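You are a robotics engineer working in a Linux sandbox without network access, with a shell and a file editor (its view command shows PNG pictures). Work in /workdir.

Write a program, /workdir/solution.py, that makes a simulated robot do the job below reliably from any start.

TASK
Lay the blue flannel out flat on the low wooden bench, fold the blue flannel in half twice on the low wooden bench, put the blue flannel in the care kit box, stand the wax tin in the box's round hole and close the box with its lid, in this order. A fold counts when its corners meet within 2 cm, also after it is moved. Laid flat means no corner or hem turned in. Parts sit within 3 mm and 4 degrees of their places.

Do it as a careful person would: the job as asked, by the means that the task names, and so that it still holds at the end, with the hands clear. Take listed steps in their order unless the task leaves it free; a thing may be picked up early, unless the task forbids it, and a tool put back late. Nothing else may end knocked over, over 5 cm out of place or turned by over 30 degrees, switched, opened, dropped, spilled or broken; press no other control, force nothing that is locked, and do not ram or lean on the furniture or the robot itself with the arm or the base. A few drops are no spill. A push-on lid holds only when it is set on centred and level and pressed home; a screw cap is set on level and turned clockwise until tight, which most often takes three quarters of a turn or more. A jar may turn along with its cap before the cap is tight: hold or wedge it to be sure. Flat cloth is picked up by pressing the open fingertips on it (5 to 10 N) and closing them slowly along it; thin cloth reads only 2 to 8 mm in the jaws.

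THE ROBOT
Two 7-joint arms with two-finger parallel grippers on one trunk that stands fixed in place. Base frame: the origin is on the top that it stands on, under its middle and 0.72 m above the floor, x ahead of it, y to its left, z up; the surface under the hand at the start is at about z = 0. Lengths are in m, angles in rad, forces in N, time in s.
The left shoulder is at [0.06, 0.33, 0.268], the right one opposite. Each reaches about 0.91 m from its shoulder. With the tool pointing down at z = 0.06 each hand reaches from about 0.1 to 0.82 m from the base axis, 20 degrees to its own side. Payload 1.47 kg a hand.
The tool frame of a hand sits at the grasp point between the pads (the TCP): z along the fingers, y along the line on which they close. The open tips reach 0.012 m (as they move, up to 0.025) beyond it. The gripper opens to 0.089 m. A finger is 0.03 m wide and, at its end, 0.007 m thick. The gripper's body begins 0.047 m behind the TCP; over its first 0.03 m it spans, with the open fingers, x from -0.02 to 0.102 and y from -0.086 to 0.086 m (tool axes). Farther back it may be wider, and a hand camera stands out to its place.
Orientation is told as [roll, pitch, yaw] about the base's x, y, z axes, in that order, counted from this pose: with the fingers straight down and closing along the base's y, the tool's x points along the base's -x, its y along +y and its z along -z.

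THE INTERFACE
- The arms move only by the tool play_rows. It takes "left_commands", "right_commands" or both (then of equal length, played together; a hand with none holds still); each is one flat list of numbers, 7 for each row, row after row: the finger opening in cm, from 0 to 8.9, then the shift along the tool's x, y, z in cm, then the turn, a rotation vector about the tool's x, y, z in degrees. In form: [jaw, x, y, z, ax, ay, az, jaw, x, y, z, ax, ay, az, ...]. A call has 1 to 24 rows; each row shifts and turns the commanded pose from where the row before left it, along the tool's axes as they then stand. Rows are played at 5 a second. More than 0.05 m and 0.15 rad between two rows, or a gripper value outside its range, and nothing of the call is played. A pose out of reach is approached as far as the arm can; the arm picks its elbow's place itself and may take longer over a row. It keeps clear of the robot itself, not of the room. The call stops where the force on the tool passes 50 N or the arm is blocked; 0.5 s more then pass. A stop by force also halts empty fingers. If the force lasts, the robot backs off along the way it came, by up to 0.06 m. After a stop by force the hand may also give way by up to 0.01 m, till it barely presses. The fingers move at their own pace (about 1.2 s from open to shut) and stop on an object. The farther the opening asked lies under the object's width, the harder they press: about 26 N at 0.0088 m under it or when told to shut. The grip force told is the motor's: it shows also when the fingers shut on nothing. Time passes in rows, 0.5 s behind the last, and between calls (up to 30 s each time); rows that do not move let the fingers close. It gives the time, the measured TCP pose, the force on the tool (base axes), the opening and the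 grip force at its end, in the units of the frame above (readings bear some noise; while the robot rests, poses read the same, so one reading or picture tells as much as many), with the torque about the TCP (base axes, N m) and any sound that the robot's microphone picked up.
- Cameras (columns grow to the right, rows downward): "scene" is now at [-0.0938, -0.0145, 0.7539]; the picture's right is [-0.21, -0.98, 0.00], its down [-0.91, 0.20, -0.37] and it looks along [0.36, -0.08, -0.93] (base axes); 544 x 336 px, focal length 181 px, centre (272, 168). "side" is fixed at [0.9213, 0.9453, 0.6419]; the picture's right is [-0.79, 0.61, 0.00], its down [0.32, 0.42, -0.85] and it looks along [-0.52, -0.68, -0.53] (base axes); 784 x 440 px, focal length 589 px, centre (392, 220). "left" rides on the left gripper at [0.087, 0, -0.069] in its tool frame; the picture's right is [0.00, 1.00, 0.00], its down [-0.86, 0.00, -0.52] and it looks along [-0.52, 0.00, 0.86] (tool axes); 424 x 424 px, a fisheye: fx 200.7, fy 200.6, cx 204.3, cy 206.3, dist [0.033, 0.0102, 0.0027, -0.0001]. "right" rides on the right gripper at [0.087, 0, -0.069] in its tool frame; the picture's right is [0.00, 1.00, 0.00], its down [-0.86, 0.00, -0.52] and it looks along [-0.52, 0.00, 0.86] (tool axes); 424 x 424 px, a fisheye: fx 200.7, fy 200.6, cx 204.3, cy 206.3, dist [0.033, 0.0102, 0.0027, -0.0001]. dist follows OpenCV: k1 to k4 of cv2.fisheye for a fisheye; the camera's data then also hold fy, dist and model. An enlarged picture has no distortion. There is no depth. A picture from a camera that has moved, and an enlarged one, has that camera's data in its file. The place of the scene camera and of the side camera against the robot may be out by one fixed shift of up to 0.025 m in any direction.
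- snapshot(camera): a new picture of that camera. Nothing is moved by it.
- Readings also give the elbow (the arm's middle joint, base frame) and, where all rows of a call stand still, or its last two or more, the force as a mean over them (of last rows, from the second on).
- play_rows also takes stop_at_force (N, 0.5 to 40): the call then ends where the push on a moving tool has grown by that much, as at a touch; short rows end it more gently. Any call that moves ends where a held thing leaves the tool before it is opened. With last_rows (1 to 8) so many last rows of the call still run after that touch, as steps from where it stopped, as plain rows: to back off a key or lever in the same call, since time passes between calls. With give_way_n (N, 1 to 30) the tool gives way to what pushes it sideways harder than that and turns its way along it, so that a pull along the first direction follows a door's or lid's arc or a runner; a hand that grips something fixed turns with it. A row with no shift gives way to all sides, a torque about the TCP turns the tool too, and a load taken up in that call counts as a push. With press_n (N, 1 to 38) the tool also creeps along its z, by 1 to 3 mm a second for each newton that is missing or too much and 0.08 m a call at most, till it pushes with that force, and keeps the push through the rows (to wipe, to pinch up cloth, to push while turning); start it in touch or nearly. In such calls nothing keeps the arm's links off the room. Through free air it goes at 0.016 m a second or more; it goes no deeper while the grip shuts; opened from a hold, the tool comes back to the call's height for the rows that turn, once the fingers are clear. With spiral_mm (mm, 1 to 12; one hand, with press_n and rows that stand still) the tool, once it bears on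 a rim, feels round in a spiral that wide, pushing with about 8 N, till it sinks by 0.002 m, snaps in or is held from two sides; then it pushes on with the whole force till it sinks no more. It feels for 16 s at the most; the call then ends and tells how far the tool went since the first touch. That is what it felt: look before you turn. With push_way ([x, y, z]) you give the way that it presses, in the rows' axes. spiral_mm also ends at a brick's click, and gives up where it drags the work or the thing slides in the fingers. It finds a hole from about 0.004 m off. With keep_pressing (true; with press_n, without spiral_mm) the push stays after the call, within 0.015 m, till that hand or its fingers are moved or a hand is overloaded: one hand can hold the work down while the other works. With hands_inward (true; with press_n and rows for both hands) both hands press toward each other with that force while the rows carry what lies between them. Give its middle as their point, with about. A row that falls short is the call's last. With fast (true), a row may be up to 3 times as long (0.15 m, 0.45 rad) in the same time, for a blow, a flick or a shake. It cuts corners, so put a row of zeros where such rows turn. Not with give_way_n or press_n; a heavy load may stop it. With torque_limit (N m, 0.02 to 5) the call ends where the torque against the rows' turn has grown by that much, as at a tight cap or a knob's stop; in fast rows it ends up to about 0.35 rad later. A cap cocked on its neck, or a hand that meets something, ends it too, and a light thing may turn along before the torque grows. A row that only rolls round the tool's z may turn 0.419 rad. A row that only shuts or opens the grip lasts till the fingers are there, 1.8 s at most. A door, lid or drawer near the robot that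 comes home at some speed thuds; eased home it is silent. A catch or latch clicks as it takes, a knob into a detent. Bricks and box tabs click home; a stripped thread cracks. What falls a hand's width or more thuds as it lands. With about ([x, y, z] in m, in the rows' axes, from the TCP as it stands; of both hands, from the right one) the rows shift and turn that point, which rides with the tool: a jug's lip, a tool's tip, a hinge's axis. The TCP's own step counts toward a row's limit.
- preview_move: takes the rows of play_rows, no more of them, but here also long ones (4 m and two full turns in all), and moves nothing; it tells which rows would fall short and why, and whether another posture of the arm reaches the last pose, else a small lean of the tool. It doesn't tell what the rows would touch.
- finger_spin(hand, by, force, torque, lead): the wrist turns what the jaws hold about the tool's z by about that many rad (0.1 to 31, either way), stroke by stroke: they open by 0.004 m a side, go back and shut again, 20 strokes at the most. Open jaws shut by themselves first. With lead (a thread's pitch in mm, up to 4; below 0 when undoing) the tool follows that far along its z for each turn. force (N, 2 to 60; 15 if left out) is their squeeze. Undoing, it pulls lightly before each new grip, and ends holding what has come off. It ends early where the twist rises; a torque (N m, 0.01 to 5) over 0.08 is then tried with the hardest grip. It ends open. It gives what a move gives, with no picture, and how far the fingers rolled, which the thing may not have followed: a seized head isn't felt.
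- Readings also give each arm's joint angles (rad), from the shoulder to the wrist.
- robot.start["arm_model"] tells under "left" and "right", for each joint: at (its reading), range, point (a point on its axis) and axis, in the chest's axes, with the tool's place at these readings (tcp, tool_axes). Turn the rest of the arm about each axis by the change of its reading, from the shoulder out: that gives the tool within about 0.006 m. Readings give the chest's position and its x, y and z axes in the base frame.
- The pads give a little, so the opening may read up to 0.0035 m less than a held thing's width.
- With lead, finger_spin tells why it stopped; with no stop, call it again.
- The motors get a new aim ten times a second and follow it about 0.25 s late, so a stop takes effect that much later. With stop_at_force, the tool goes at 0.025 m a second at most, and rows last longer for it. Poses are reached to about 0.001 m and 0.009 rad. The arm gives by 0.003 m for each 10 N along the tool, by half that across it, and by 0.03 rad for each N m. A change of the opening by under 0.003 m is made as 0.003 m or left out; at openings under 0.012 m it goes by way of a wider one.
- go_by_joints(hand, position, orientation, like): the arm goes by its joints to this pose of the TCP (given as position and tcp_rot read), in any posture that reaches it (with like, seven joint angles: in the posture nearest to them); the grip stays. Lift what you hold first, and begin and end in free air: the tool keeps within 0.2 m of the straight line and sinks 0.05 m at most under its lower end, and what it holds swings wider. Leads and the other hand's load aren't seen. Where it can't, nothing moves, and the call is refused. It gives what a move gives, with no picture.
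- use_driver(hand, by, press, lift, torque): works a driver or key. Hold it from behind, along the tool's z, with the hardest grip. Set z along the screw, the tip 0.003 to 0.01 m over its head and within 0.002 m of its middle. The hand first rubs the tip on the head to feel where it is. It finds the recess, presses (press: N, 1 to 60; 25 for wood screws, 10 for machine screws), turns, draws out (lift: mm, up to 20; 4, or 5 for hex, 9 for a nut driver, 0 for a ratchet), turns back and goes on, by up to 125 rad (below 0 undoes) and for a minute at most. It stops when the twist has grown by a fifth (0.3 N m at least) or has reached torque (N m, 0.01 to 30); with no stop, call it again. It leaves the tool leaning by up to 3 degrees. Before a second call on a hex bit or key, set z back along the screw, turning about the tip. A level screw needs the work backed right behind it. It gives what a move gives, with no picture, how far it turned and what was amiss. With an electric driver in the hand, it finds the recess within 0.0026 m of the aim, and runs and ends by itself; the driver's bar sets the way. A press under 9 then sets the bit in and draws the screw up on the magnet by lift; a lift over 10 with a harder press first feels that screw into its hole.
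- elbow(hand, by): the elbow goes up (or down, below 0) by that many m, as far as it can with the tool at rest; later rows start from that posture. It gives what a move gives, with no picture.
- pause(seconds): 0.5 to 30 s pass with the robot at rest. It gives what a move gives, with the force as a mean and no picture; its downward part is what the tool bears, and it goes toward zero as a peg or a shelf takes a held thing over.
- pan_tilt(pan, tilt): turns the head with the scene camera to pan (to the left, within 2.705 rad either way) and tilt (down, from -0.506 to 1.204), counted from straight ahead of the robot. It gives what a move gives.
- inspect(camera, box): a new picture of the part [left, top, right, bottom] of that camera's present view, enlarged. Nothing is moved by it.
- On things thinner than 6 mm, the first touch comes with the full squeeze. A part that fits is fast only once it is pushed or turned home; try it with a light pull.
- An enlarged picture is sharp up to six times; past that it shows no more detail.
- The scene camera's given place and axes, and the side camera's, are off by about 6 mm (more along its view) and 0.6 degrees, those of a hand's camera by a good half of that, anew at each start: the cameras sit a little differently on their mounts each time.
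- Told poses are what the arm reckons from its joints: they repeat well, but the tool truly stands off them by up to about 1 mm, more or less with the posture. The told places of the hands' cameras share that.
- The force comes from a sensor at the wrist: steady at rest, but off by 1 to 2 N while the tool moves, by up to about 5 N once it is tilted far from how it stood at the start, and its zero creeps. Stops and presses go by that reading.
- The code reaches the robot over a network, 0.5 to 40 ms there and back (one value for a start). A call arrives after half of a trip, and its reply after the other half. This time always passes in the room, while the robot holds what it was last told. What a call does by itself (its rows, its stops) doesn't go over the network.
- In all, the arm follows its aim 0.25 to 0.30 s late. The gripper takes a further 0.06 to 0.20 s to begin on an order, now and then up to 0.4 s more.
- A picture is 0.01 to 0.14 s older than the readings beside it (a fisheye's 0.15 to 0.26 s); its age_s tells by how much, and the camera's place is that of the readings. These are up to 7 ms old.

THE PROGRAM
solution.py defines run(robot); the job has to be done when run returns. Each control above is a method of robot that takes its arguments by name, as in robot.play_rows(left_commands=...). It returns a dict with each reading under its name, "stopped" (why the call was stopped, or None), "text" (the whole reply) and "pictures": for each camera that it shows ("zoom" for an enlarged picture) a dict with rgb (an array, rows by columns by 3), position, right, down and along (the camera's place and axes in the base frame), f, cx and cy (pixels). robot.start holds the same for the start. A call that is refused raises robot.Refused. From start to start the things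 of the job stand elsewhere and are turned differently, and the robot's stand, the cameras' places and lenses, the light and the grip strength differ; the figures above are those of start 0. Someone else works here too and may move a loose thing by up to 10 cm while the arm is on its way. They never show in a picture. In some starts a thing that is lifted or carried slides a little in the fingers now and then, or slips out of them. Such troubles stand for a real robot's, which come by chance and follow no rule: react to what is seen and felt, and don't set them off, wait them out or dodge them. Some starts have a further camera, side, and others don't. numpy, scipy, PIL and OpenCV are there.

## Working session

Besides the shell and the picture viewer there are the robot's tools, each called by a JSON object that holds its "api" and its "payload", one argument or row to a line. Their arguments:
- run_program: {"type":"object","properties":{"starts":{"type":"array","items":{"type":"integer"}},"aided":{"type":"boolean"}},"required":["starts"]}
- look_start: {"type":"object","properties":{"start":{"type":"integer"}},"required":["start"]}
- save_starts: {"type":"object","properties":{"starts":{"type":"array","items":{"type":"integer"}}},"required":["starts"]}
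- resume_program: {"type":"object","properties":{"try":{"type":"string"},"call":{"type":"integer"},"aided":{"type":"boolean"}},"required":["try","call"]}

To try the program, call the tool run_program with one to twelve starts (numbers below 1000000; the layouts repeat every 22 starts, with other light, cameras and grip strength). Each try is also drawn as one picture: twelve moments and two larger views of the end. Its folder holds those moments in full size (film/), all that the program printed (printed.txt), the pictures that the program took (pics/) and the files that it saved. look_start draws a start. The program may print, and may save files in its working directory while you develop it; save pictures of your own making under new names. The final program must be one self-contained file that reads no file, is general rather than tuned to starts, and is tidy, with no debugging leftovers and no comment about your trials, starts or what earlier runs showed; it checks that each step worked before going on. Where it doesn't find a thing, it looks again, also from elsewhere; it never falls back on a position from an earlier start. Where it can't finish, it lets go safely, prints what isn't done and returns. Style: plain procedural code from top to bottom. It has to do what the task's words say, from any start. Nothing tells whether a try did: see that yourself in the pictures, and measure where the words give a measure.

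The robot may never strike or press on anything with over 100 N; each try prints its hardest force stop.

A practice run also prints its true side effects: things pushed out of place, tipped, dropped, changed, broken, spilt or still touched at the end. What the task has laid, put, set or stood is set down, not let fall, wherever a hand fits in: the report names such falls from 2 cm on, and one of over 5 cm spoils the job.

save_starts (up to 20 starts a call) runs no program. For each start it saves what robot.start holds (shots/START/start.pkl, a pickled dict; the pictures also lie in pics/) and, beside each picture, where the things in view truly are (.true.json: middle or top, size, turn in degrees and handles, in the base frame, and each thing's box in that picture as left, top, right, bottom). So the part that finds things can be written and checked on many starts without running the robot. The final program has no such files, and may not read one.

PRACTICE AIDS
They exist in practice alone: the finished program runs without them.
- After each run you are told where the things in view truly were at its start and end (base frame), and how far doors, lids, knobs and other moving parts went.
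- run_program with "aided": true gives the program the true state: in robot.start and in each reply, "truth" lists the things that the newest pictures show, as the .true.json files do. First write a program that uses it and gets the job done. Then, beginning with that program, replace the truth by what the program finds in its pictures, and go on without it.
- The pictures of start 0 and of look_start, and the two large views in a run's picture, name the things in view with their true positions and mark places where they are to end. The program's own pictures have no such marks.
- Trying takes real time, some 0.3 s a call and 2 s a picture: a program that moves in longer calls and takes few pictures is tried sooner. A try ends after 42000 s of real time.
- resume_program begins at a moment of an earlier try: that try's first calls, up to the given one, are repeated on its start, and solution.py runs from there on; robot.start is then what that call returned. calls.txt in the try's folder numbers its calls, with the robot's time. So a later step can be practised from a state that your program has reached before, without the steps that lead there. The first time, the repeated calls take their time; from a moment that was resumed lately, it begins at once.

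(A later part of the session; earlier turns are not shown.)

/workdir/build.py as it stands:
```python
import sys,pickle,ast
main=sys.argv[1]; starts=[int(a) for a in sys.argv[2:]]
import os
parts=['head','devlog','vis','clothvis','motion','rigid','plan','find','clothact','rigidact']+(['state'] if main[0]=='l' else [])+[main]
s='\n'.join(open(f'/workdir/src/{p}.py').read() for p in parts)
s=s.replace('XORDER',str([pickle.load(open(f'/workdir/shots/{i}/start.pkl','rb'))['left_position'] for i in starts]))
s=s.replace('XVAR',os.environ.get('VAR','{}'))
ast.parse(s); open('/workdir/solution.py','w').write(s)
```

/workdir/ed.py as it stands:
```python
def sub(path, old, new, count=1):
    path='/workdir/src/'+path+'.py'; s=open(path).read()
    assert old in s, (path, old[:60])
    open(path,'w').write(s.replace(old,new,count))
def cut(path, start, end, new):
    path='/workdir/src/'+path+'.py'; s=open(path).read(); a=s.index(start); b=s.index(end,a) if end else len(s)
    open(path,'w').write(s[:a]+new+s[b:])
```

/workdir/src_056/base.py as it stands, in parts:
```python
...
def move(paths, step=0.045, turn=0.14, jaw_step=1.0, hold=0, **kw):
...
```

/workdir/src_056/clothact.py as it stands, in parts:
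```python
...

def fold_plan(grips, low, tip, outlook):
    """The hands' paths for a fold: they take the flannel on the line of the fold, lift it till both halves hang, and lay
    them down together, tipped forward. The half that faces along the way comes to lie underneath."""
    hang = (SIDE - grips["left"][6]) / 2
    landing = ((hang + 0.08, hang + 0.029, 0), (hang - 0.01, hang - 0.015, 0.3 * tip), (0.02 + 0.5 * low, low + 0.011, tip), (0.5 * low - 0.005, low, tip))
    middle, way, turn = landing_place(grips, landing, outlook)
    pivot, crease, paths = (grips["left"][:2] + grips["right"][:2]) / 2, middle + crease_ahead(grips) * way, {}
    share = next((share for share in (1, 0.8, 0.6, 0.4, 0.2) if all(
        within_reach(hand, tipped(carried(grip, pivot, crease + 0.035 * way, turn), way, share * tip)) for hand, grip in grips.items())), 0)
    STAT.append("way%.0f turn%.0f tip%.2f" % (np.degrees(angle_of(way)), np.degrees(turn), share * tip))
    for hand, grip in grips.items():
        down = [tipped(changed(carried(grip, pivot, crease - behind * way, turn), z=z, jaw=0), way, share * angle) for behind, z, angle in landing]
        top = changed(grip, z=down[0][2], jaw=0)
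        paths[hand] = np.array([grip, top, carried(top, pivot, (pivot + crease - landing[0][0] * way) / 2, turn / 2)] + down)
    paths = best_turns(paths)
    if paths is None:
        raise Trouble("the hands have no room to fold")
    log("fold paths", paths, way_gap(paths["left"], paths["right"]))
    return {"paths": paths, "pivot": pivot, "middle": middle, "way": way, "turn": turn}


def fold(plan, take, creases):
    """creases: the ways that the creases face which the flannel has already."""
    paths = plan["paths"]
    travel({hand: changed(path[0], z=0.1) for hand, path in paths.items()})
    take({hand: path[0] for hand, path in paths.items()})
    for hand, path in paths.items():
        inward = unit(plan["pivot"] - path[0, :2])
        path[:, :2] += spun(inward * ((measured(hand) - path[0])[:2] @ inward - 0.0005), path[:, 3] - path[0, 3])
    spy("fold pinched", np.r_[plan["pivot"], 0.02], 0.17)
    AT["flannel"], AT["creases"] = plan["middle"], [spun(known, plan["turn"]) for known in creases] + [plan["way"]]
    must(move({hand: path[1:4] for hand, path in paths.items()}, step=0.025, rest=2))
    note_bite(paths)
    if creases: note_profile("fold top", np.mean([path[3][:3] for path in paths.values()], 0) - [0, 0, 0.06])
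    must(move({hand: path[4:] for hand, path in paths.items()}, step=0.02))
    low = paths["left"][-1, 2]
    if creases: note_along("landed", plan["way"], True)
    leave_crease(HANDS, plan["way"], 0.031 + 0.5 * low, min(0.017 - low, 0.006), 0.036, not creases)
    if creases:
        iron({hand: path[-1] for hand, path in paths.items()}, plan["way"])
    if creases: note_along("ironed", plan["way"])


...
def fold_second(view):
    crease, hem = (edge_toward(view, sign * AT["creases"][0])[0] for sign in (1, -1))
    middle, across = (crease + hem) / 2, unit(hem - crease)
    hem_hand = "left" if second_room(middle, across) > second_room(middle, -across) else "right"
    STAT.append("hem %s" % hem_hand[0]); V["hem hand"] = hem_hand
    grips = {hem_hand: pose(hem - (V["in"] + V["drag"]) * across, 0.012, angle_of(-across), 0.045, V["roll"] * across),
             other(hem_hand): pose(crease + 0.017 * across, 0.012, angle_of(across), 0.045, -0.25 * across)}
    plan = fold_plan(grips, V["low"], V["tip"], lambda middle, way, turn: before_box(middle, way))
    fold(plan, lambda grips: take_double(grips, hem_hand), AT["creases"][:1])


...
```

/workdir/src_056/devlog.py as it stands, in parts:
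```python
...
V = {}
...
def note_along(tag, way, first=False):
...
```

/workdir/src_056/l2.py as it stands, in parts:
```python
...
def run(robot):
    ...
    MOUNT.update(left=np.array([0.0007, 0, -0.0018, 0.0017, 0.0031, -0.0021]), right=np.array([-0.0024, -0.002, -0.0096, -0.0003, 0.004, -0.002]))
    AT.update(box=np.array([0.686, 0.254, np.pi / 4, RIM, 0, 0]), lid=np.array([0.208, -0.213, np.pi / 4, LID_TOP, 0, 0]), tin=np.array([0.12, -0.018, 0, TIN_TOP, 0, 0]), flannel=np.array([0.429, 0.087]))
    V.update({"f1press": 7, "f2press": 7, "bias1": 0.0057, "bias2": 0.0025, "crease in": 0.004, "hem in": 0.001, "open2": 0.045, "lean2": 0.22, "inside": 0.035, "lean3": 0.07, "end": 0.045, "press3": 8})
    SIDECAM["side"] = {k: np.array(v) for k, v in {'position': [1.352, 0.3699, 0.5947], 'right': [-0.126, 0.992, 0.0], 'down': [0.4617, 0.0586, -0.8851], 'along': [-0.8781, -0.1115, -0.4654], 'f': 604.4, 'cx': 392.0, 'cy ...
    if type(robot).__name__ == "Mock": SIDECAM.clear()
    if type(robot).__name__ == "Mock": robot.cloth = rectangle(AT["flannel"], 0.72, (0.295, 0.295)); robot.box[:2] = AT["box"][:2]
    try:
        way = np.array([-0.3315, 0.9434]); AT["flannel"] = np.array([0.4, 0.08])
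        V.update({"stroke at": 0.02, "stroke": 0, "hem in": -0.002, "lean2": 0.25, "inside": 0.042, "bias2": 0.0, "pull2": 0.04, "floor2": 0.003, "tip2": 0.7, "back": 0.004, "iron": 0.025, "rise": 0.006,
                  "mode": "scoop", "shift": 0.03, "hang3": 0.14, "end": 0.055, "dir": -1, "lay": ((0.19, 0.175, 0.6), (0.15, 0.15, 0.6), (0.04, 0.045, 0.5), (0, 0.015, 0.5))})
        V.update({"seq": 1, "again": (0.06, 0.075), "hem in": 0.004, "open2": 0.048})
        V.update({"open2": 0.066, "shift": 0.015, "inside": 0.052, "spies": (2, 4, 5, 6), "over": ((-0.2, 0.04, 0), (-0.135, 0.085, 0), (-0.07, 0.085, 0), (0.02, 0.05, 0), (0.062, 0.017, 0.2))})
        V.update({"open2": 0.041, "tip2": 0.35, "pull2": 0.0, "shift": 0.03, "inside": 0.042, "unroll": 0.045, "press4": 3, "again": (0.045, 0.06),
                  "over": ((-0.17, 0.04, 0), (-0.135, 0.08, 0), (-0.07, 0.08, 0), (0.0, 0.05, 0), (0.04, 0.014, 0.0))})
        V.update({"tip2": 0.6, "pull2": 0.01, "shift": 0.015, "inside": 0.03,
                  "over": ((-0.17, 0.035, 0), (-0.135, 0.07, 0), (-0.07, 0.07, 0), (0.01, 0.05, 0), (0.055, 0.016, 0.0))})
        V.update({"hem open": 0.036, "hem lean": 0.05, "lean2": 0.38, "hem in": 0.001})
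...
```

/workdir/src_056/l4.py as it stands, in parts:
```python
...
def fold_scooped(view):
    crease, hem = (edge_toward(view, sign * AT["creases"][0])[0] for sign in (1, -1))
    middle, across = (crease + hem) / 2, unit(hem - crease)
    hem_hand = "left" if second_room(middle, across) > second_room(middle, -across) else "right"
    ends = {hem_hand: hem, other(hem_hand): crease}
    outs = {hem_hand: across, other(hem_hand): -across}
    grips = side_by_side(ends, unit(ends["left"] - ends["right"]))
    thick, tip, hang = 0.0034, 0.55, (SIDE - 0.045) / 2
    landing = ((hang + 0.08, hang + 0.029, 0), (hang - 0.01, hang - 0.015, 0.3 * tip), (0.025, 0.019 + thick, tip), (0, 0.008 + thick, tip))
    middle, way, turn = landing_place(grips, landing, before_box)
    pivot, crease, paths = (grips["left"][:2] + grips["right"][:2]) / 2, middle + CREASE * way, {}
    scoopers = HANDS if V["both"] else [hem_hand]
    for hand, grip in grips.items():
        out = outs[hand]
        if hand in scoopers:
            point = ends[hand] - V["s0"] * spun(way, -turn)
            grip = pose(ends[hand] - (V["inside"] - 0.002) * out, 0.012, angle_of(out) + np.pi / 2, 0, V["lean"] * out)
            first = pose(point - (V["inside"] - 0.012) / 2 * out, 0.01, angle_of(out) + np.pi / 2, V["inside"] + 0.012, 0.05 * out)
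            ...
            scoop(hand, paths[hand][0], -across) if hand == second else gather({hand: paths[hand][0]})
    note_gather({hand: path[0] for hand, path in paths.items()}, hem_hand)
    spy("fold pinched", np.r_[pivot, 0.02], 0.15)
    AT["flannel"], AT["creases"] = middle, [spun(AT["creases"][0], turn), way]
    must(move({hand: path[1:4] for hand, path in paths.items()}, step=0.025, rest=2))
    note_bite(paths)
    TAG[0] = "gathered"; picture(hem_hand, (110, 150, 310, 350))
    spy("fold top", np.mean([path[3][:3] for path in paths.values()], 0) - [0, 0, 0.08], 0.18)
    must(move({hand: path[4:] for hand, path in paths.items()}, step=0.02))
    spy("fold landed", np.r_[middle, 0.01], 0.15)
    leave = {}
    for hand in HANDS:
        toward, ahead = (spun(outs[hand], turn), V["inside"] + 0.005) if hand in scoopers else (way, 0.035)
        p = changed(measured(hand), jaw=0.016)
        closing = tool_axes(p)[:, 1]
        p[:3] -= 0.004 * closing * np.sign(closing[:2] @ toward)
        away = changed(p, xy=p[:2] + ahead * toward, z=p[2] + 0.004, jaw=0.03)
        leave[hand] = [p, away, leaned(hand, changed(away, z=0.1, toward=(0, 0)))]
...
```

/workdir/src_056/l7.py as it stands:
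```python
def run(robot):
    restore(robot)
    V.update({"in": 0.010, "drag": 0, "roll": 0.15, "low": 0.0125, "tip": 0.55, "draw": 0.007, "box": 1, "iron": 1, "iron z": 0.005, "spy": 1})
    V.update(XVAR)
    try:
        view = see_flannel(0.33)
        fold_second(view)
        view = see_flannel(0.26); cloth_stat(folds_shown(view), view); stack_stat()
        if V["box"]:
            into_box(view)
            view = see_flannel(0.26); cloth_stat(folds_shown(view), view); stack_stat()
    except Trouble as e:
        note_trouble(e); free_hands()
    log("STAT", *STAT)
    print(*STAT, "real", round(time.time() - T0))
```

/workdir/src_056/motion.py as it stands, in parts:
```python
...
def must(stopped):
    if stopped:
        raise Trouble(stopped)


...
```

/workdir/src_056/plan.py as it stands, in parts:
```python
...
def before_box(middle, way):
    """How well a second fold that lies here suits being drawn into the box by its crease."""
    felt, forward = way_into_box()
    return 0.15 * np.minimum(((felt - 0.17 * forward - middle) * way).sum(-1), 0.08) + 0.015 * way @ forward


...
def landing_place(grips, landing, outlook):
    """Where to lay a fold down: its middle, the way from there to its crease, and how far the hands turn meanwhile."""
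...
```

View /tmp/a.png

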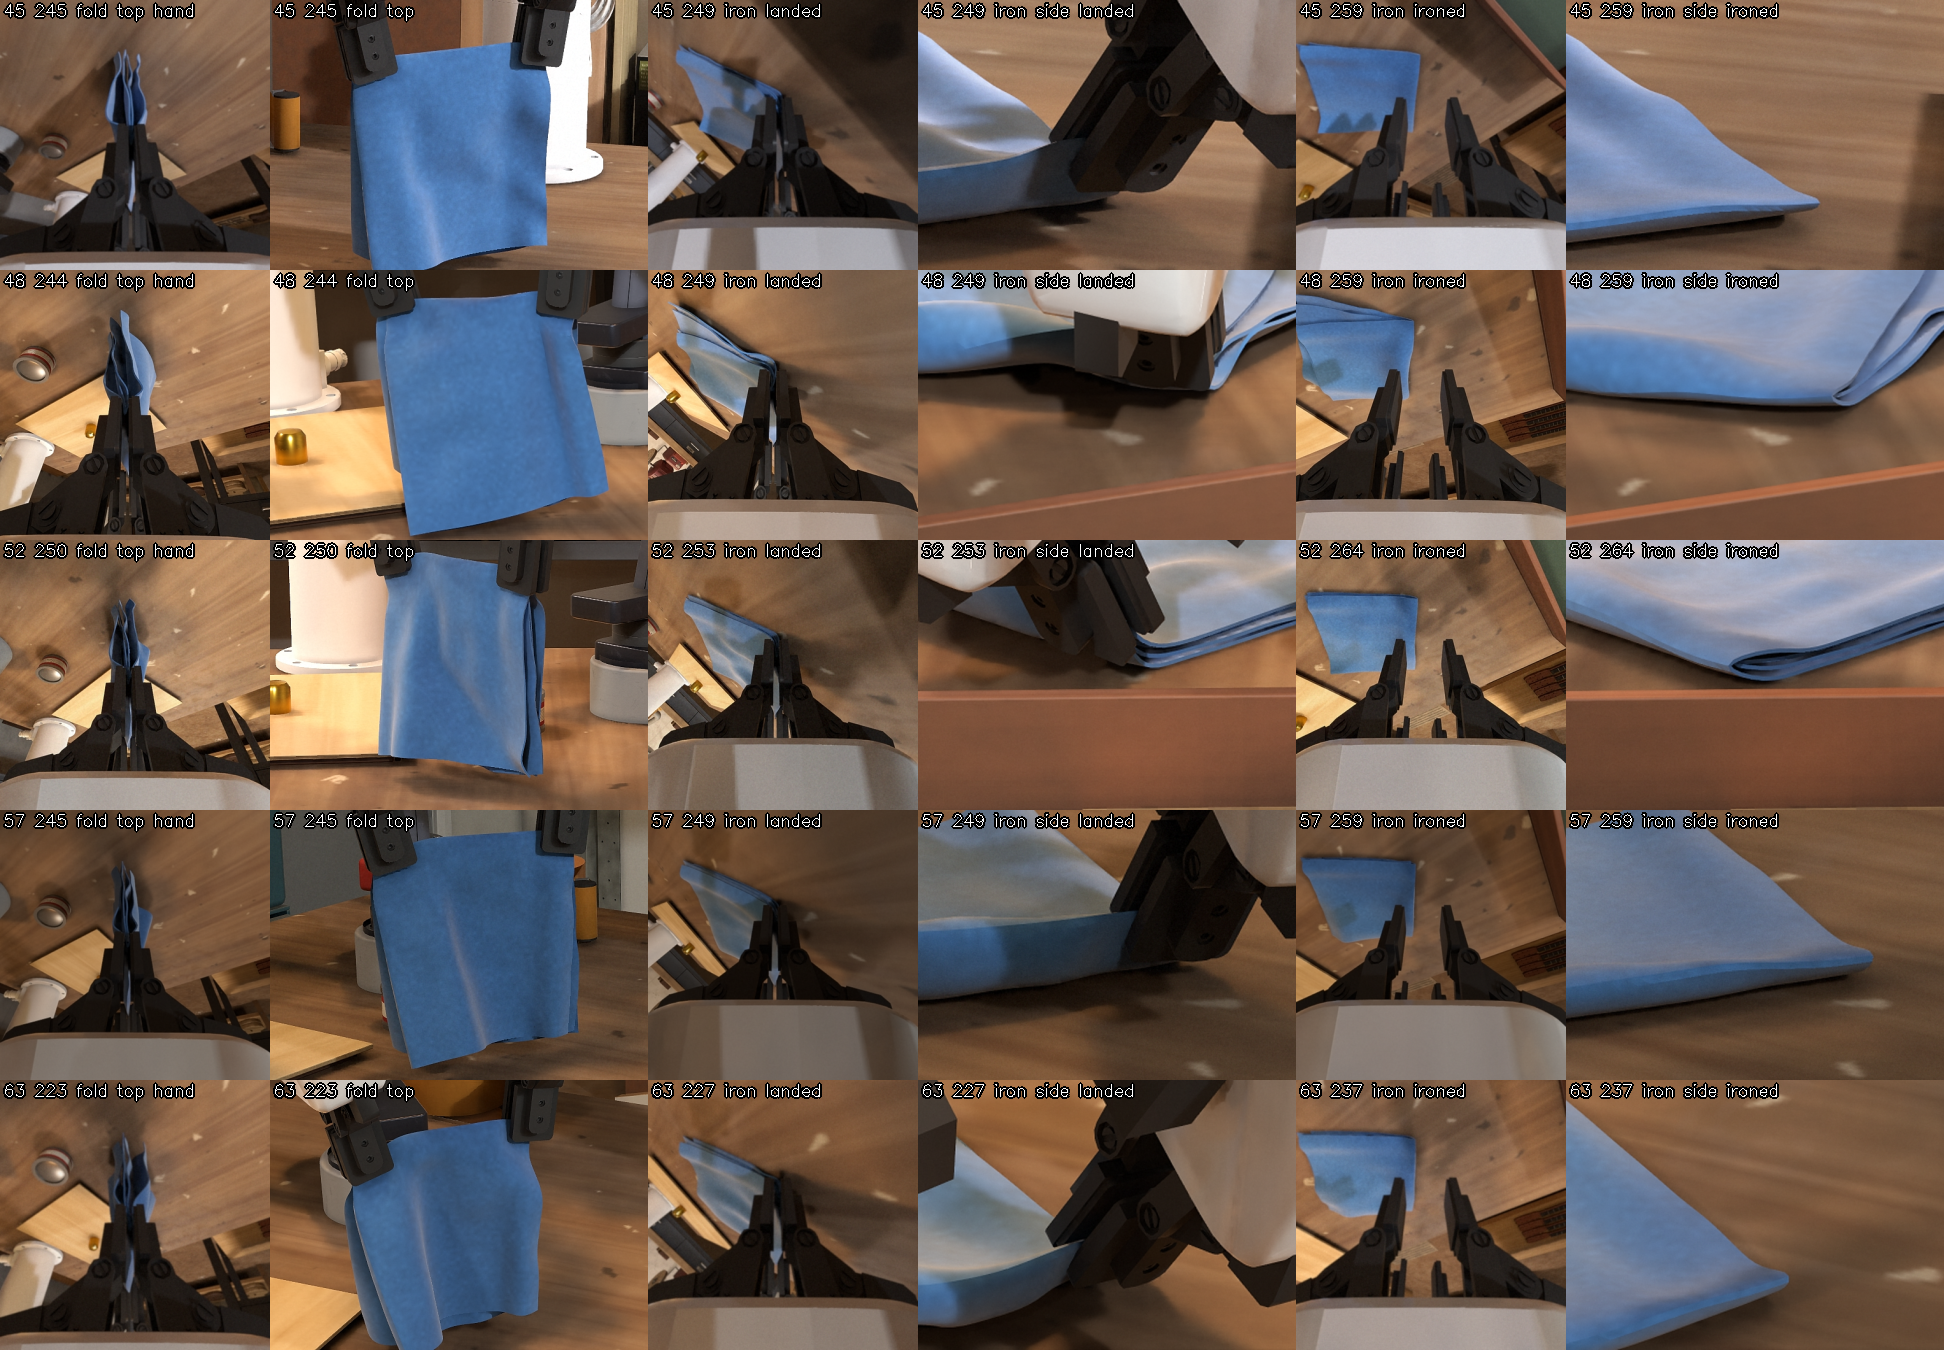

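```bash
cd /workdir && cat > /tmp/e.py <<'EOF'
from ed import *
sub('clothact','''def fold_plan(grips, low, tip, outlook):''','''def fold_plan(grips, low, tip, outlook, graze=False):''')
sub('clothact','''    middle, way, turn = landing_place(''','''    if graze:
        landing = ((0.205, 0.146, 0), (0.18, 0.128, 0), (0.14, 0.119, 0.1 * tip), (0.1, 0.112, 0.3 * tip), (0.06, 0.075, 0.6 * tip), *landing[2:])
    middle, way, turn = landing_place(''')
sub('clothact','''    must(move({hand: path[4:] for hand, path in paths.items()}, step=0.02))
''','''    if creases and V.get("steps"):
        for k in range(4, len(paths["left"]) - 1):
            must(move({hand: path[k] for hand, path in paths.items()}, step=0.02))
            note_along("z%.0f" % (1000 * paths["left"][k, 2]), plan["way"], True)
    must(move({hand: path[-1:] if creases and V.get("steps") else path[4:] for hand, path in paths.items()}, step=0.02))
''')
sub('clothact','''0.036, not creases)
    if creases:
''','''0.036, not (creases and V["iron"]))
    if creases and V["iron"]:
''')
sub('clothact','''lambda middle, way, turn: before_box(middle, way))''','''lambda middle, way, turn: before_box(middle, way), True)''')
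sub('l7','''"drag": 0,''','''"drag": 0.008, "steps": 1,''')
sub('l7','''"iron": 1''','''"iron": 0''')
EOF
PYTHONPATH=. python3 /tmp/e.py && python3 build.py l7; cat f1data.py | head -30; for s in 56 61; do grep -n -B12 -A8 "fell short" runs/056_start$s/log.txt | cut -c1-420 | grep -v "^.*File\|check" | head -50; done
```

```text
exec(open('/workdir/dev.py').read())
import re,ast
for r in sys.argv[1:]:
 for d in sorted(glob.glob(f'runs/{r}_start*'),key=lambda d:int(d.split('start')[1])):
    txt=open(d+'/log.txt').read(); flat=None; g={}; shape=''
    for l in txt[:txt.find('STAT')].split('\n'):
        if 'shape' in l: sh=l.split('shape')[1]
        m=re.search(r'\] seen (\w+) true (\[\[.*\]\])',l)
        if m:
            oc=np.array(ast.literal_eval(m[2]))
            if flat is not None and len(g)==2:
                a,b=g['left'][0],g['right'][0]; u=unit(a-b); s=1000*cross(u,flat[:,:2]-a); t=(flat[:,:2]-b)@u
                dd=np.sort(np.linalg.norm(oc[:,None]-oc[None],axis=-1)[np.triu_indices(4,1)])*1000
                out=[]
                for ends,h in ((np.argsort(t)[2:],'left'),(np.argsort(t)[:2],'right')):
                    ends=sorted(ends); out.append('%s %d:%4.0f %d:%4.0f w%.1f'%(h[0],ends[0],abs(s[ends[0]]),ends[1],abs(s[ends[1]]),g[h][1]*1000))
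                print(d[5:].ljust(12),l[1:7],' | '.join(out),'res %2.0f %2.0f'%(dd[0],dd[1]),'z',(flat[:,2]*1000).astype(int),shape[12:42])
            flat=oc if m[1]=='0' else None; g={}; shape=sh
        m=re.search(r'\] bite (left|right) \[(.*?)\].* w ([\d.]+)',l)
        if m and flat is not None:
            p=np.array(m[2].split(),float)
            if p[2]<0.01: g[m[1]]=(p[:2],float(m[3]))
19-[  81.4   351] work place [0.38 0.15] [0.7071 0.7071] room 0.03157132540222095 arms 0.03336862076124686
20-[ 103.7   475] shape share 0.375 [0.0994 0.1942 0.1999 0.2541] rect 0.192 0.259 gap 0.0965
21-[ 103.7   475] seen None true [[0.438, -0.063, 0.001], [0.534, -0.008, 0.002], [0.602, 0.143, 0.001], [0.347, 0.035, 0.002]] 0.37 0.044
22-[ 116.8   526] corners [('3', array([0.3466, 0.0345]), np.float64(0.6)), ('0', array([ 0.4366, -0.0639]), np.float64(0.9)), ('2', array([0.6032, 0.1427]), np.float64(1.2)), ('x', array([0.5681, 0.0726]), np.float64(3.9)), ('x', array([ 0.4918, -0.0844]), np.float64(6.9))]
23-[ 116.8   527] work place [0.38 0.15] [0.7071 0.7071] room 0.03157132540222095 arms 0.03336862076124686
24-[ 128.6   592] bite left [ 0.5796  0.134   0.0017 -5.3232 -0.0017 -0.0025  0.    ] F [1.2, 0.5, 6.6] w 0.0027 24.9 q [0.332, 0.564, 0.031, 1.887, -0.026, 0.688, -1.805]
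25-[ 140.8   732] bite right [ 0.373   0.0334  0.0011 -0.666   0.0055 -0.0043  0.    ] F [1.1, 1.1, 6.1] w 0.002 23.6 q [0.812, 0.37, 0.047, 2.215, -0.033, 0.552, -1.592]
26-[ 148.3   825] span 0.2534962851619757 [-0.07 -0.11  0.    0.28  1.13]
27-[ 148.3   827] taut true [[0.493, -0.119, 0.025], [0.678, 0.052, 0.073], [0.623, 0.088, 0.293], [0.438, -0.086, 0.29]] 0.294 0.21
28-[ 162.3   936] shape share 0.900 [0.2408 0.2926 0.2951 0.2983] rect 0.295 0.299 gap 0.0022
29-[ 162.3   936] seen None true [[0.382, -0.035, 0.002], [0.55, 0.207, 0.002], [0.378, 0.36, 0.015], [0.171, 0.166, 0.013]] 0.88 0.03
30-[ 164.8   943] refused right [ 0.1749  0.1733  0.08   -2.18    0.      0.      0.    ] refused: it found no way there; nothing moved
31:[ 180.6  1031] fell short right [ 0.1731  0.1771  0.1    -2.182   0.0086 -0.0121  0.04  ] clock: 180.6
32-left_position: [0.3302, 0.4117, 0.1241]
33-left_tcp_rot: [-0.005, 0.0, -2.575]
34-left_wrist_force: [0.6, 0.1, 0.0]
35-left_torque: [-0.02, 0.07, -0.01]
36-left_grip_width: 0.0402
37-left_grasp_force: 0.1
38-left_joint angles: [-0.759, -0.562, 0.503, 2.82, 0.339, 0.855, 0.016]
39-left_elbow: [-0.008, 0.2312, 0.5402]
--
54-[ 180.6  1031] Traceback (most recent call last):
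56-    smooth(view, stroked)
57-    ~~~~~~^^^^^^^^^^^^^^^
59-    if stroke(paths, 4):
60-       ~~~~~~^^^^^^^^^^
62-    must(move({hand: [changed(measured(hand), z=0.04), leaned(hand, changed(measured(hand), z=0.1, jaw=0.04))] for hand in paths}))
63-    ~~~~^^^^^^^^^^^^^^^^^^^^^^^^^^^^^^^^^^^^^^^^^^^^^^^^^^^^^^^^^^^^^^^^^^^^^^^^^^^^^^^^^^^^^^^^^^^^^^^^^^^^^^^^^^^^^^^^^^^^^^^^^^^
65-    raise Trouble(stopped)
66:<run_path>.Trouble: the right hand fell short
67-
68-[ 199.6  1083] rough [0.7275 0.2175 0.0147] 0.7220734
69-[ 199.6  1084] fit [0.7225 0.2187 0.7856 0.044  0.     0.    ] 226 227 bias 0.22 scatter 1.28
71-[ 199.6  1085] rough [ 0.2775 -0.2325  0.01  ] 0.20977029
72-[ 199.6  1086] fit [ 0.2795 -0.2309  2.1261  0.01    0.      0.    ] 123 123 bias 1.61 scatter 1.61
73-[ 199.6  1087] rough [ 0.2925 -0.2175  0.048 ] 0.11450623
74-[ 199.6  1087] fit [ 0.2892 -0.2076  2.1268  0.048   0.      0.    ] 84 121 bias 0.38 scatter 0.64
--
118-    part()
119-    ~~~~^^
121-    raise Trouble("the flannel would not lie as it should")
122-<run_path>.Trouble: the flannel would not lie as it should
123-
124-[ 333.5  1739] STAT 
125- variant 2 @26
126- 
127- 35s sNone a0.34 [102 114] o0.34 z51: pair(l2* r3)drag0 tease l2(60,32):70 tease r3(60,46):70 share0.42 
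128- 68s sNone a0.36 [114 118] o0.35 z51: pair(l2* r3)drag0 (36,36)z1.9 tease l2(36,36):70 
129- 104s sNone a0.38 [111 134 166 192] o0.37 z44: pair(l2* r3)drag0 (32,56)z1.1 l2.7 (60,52)z-0.1 r2.0 span253 
45-[ 258.4  1394] pair -0.8375427216673561 left {'left': {'point': array([0.3789, 0.4487]), 'hems': array([[-0.6887, -0.725 ],
46-       [ 0.6387, -0.7695]]), 'runs': array([60., 60.]), 'doubt': np.float64(0.9358644699584815), 'side': 1, 'grip': array([ 0.3808,  0.423 ,  0.007 , -0.878 , -0.    ,  0.    ,  0.04  ])}, 'right': {'point': array([0.4424, 0.153 ]), 'hems': array([[-0.2839,  0.9589],
47-       [-0.2839,  0.9589]]), 'runs': (0, 0), 'side': 0, 'grip': array([ 0.422 ,  0.1689,  0.007 ,  1.8586, -0.    ,  0.    ,  0.04  ])}} [ 0.3656  0.3958  0.02   -0.8446 -0.      0.      0.    ] True
48-[ 272.0  1464] bite left [ 0.3806  0.4232  0.0014 -0.882   0.0028 -0.0003  0.    ] F [0.4, 0.2, 4.6] w 0.0027 28.1 q [-0.737, 0.012, 0.45, 2.74, -0.019, 0.391, 1.993]
49-[ 286.9  1641] calibration 793 250 0.8278175876892842 [ 1.7393 -0.6459  7.0692 -2.0086  3.2145 -3.6051]
50-[ 286.9  1642] corners [('0', array([0.3558, 0.0458]), np.float64(0.0)), ('1', array([0.55 , 0.237]), np.float64(0.8))]
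51-[ 286.9  1642] second 1.7646979962211935 {'point': array([0.55 , 0.237]), 'hems': array([[-0.6932,  0.7207],
52-       [-0.6095, -0.7928]]), 'runs': array([60., 42.]), 'doubt': np.float64(0.7634989858620687), 'side': 0, 'grip': array([ 0.5246,  0.2417,  0.007 ,  2.3368, -0.    ,  0.    ,  0.04  ])} False
53-[ 286.9  1643] work place [0.47 0.08] [0.7071 0.7071] room 0.022623643496385903 arms 0.05622285330501753
54-[ 286.9  1643] second 1.7646979962211935 {'point': array([0.55 , 0.237]), 'hems': array([[-0.6932,  0.7207],
55-       [-0.6095, -0.7928]]), 'runs': array([60., 42.]), 'doubt': np.float64(0.7634989858620687), 'side': 0, 'grip': array([ 0.5253,  0.2295,  0.007 , -2.2262, -0.    ,  0.    ,  0.04  ])} True
56-[ 286.9  1674] refused right [ 0.5253  0.2295  0.1    -2.2262  0.      0.      0.04  ] refused: it found no way there; nothing moved
57:[ 292.9  1701] fell short right [ 0.5253  0.2295  0.1    -2.2262  0.      0.      0.089 ] clock: 292.9
58-left_position: [0.3648, 0.3955, 0.0425]
59-left_tcp_rot: [-0.002, 0.002, -0.845]
60-left_wrist_force: [0.4, -0.4, 0.0]
61-left_torque: [0.03, 0.1, -0.01]
62-left_grip_width: 0.0027
63-left_grasp_force: 28.3
64-left_joint angles: [-0.67, -0.127, 0.489, 2.808, 0.136, 0.454, 1.99]
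65-left_elbow: [0.082, 0.3162, 0.5649]
--
82-                        ~~~~~~^^^^^^^^^^^^^^^^^^^^^^
84-    if not take_corner(hand, corners[hand], misses):
85-           ~~~~~~~~~~~^^^^^^^^^^^^^^^^^^^^^^^^^^^^^
87-    travel({hand: changed(grip, z=0.1)})
88-    ~~~~~~^^^^^^^^^^^^^^^^^^^^^^^^^^^^^^
90-    go(hand, goal)
91-    ~~^^^^^^^^^^^^
93-    raise Trouble("the %s hand was stopped on its way: %s" % (hand, stopped))
94:<run_path>.Trouble: the right hand was stopped on its way: the right hand fell short
95-
96-[ 292.9  1701] Traceback (most recent call last):
98-    part()
99-    ~~~~^^
101-    raise Trouble("the flannel would not lie as it should")
102-<run_path>.Trouble: the flannel would not lie as it should
103-
104-[ 305.2  1753] STAT 
105- variant 1 @26
106- 
107- 33s sNone a0.30 [ 89 103] o0.30 z50: pair(l2* r3)drag47 tease l2(60,22):70 tease r3(60,16):62 share0.83 
108- 68s sNone a0.38 [132 134 171 224] o0.38 z57: pair(l2* rx)drag168 tease l2(60,20):70 
109- 96s sNone a0.48 [122 155 223 237] o0.48 z55: pair(l2* r3)drag0 (60,60)z0.3 l2.4 (60,60)z-0.1 r2.7 span257 
110- 161s sNone a0.97 D25/16 [277 280 286 292] o0.96 z19: hem0 291 lx:39/rx:18 
111- 183s sNone a1.00 D37/24 [278 282 289 291] o0.98 z12: hem1 292 l2:30/r1:0 
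112- 204s sNone a0.99 D37/25 [279 281 286 289] o0.97 z12: hem2 298 l2:26/rx:0 
113- 225s sNone a0.99 D37/25 [279 280 285 292] o0.97 z11: hem0 291 lx:32/r1:2 
114: 246s sNone a0.97 D42/28 [280 280 281 290] o0.96 z15: pair(l2* rx)drag31 (60,60)z0.4 l2.7 pair(lx* r1)drag0 refused !! the right hand was stopped on its way: the right hand fell short !! the flannel would not lie as it should
```

{"api": "resume_program", "payload": {
  "try": "048_start13",
  "call": 145,
  "aided": true
}}

```text
start 13: the program ran to its end; ended at 271 s after 59 calls; force stops 0; side effects: none; picture: runs/057_start13/film.png
truly, at the start (base frame, m): blue flannel middle [0.359, 0.099, 0.017], its own corners [[0.329, 0.005, 0.008], [0.42, 0.082, 0.002], [0.388, 0.195, 0.003], [0.251, 0.062, 0.002]], 28% lying open; low wooden bench top [0.297, 0.17, 0.0], turned 45.0 degrees; care kit box inside top [0.711, 0.23, 0.005], turned 45.0 degrees; red wax tin middle [0.126, -0.011, 0.016], turned 74.0 degrees; maple box lid middle [0.22, -0.223, 0.018], turned 43.0 degrees
truly, at the end (base frame, m): blue flannel middle [0.711, 0.238, 0.009], its own corners [[0.609, 0.248, 0.008], [0.616, 0.243, 0.008], [0.611, 0.247, 0.007], [0.617, 0.253, 0.012]], 26% lying open; low wooden bench top [0.297, 0.17, 0.0], turned 45.0 degrees; care kit box inside top [0.711, 0.23, 0.005], turned 45.0 degrees; red wax tin middle [0.126, -0.011, 0.016], turned 74.0 degrees; maple box lid middle [0.22, -0.223, 0.018], turned 43.0 degrees; care kit box middle [0.686, 0.254, 0.022], turned 45.0 degrees
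hem l way13 turn-22 tip0.55 l4.4/r3.6 sym133,-131,-132,128 l4.4/r3.6 
    top [134 131 133 126] 
    z128 [20 12  8 25] z147 F0.4 
    z119 [49 47 35 50] z138 F0.3 
    z112 [61 59 50 58] z131 F0.0 
    z75 [100  97  79  96] z94 F0.5 
    z24 [130 127 112 126] z41 F0.4 
    landed [134 132 119 128] z29 F1.3 
    ironed [135 133 120 129] z22 F0.1 
 252s sNone a0.27 [16] o0.26 z22: 0(6 4 z2) 1(3 -7 z1) 2(-9 3 z1) 3(-0 -1 z8) l5.2 l3.6 l3.6 
 271s s2 a0.25 [11] o0.26 z29: 0(3 3 z8) 1(2 -5 z8) 2(2 1 z7) 3(-6 1 z12) real 659
```

```bash
cd /workdir && for r in 039 040 041 042 043 044 045 046 047; do ls -d runs/${r}_* 2>/dev/null | wc -l | tr '\n' ' '; for d in runs/${r}_*; do [ -f $d/log.txt ] && grep STAT $d/log.txt | cut -c2-7 | tr '\n' ' '; done; echo " <- $r"; done
```

```text
12  413.5  387.4  406.9  422.1  426.7  441.1  363.2  423.9  379.3  443.8  406.5  452.9  <- 039
12  444.0  448.5  426.2  449.3  448.0  454.9  626.3  442.2  417.6  432.1  418.8  410.1  <- 040
1  <- 041
1  <- 042
12  480.1  383.0  533.4  489.9  449.6  547.1  483.5  446.4  531.0  480.2  529.7  453.2  <- 043
12  606.8  601.1  420.0  606.5  566.6  606.8  578.0  580.7  571.3  569.4  576.4  608.2  <- 044
12  596.7  618.5  624.9  577.8  595.9  602.8  612.8  604.4  581.2  576.6  582.5  578.7  <- 045
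12  531.9  545.8  561.9  611.7  647.0  504.3  504.1  584.2  594.5  552.2  663.3  410.6  <- 046
12  358.8  366.6  355.2  316.4  372.1  335.6  327.3  429.5  277.9  346.0  336.9  288.5  <- 047
```

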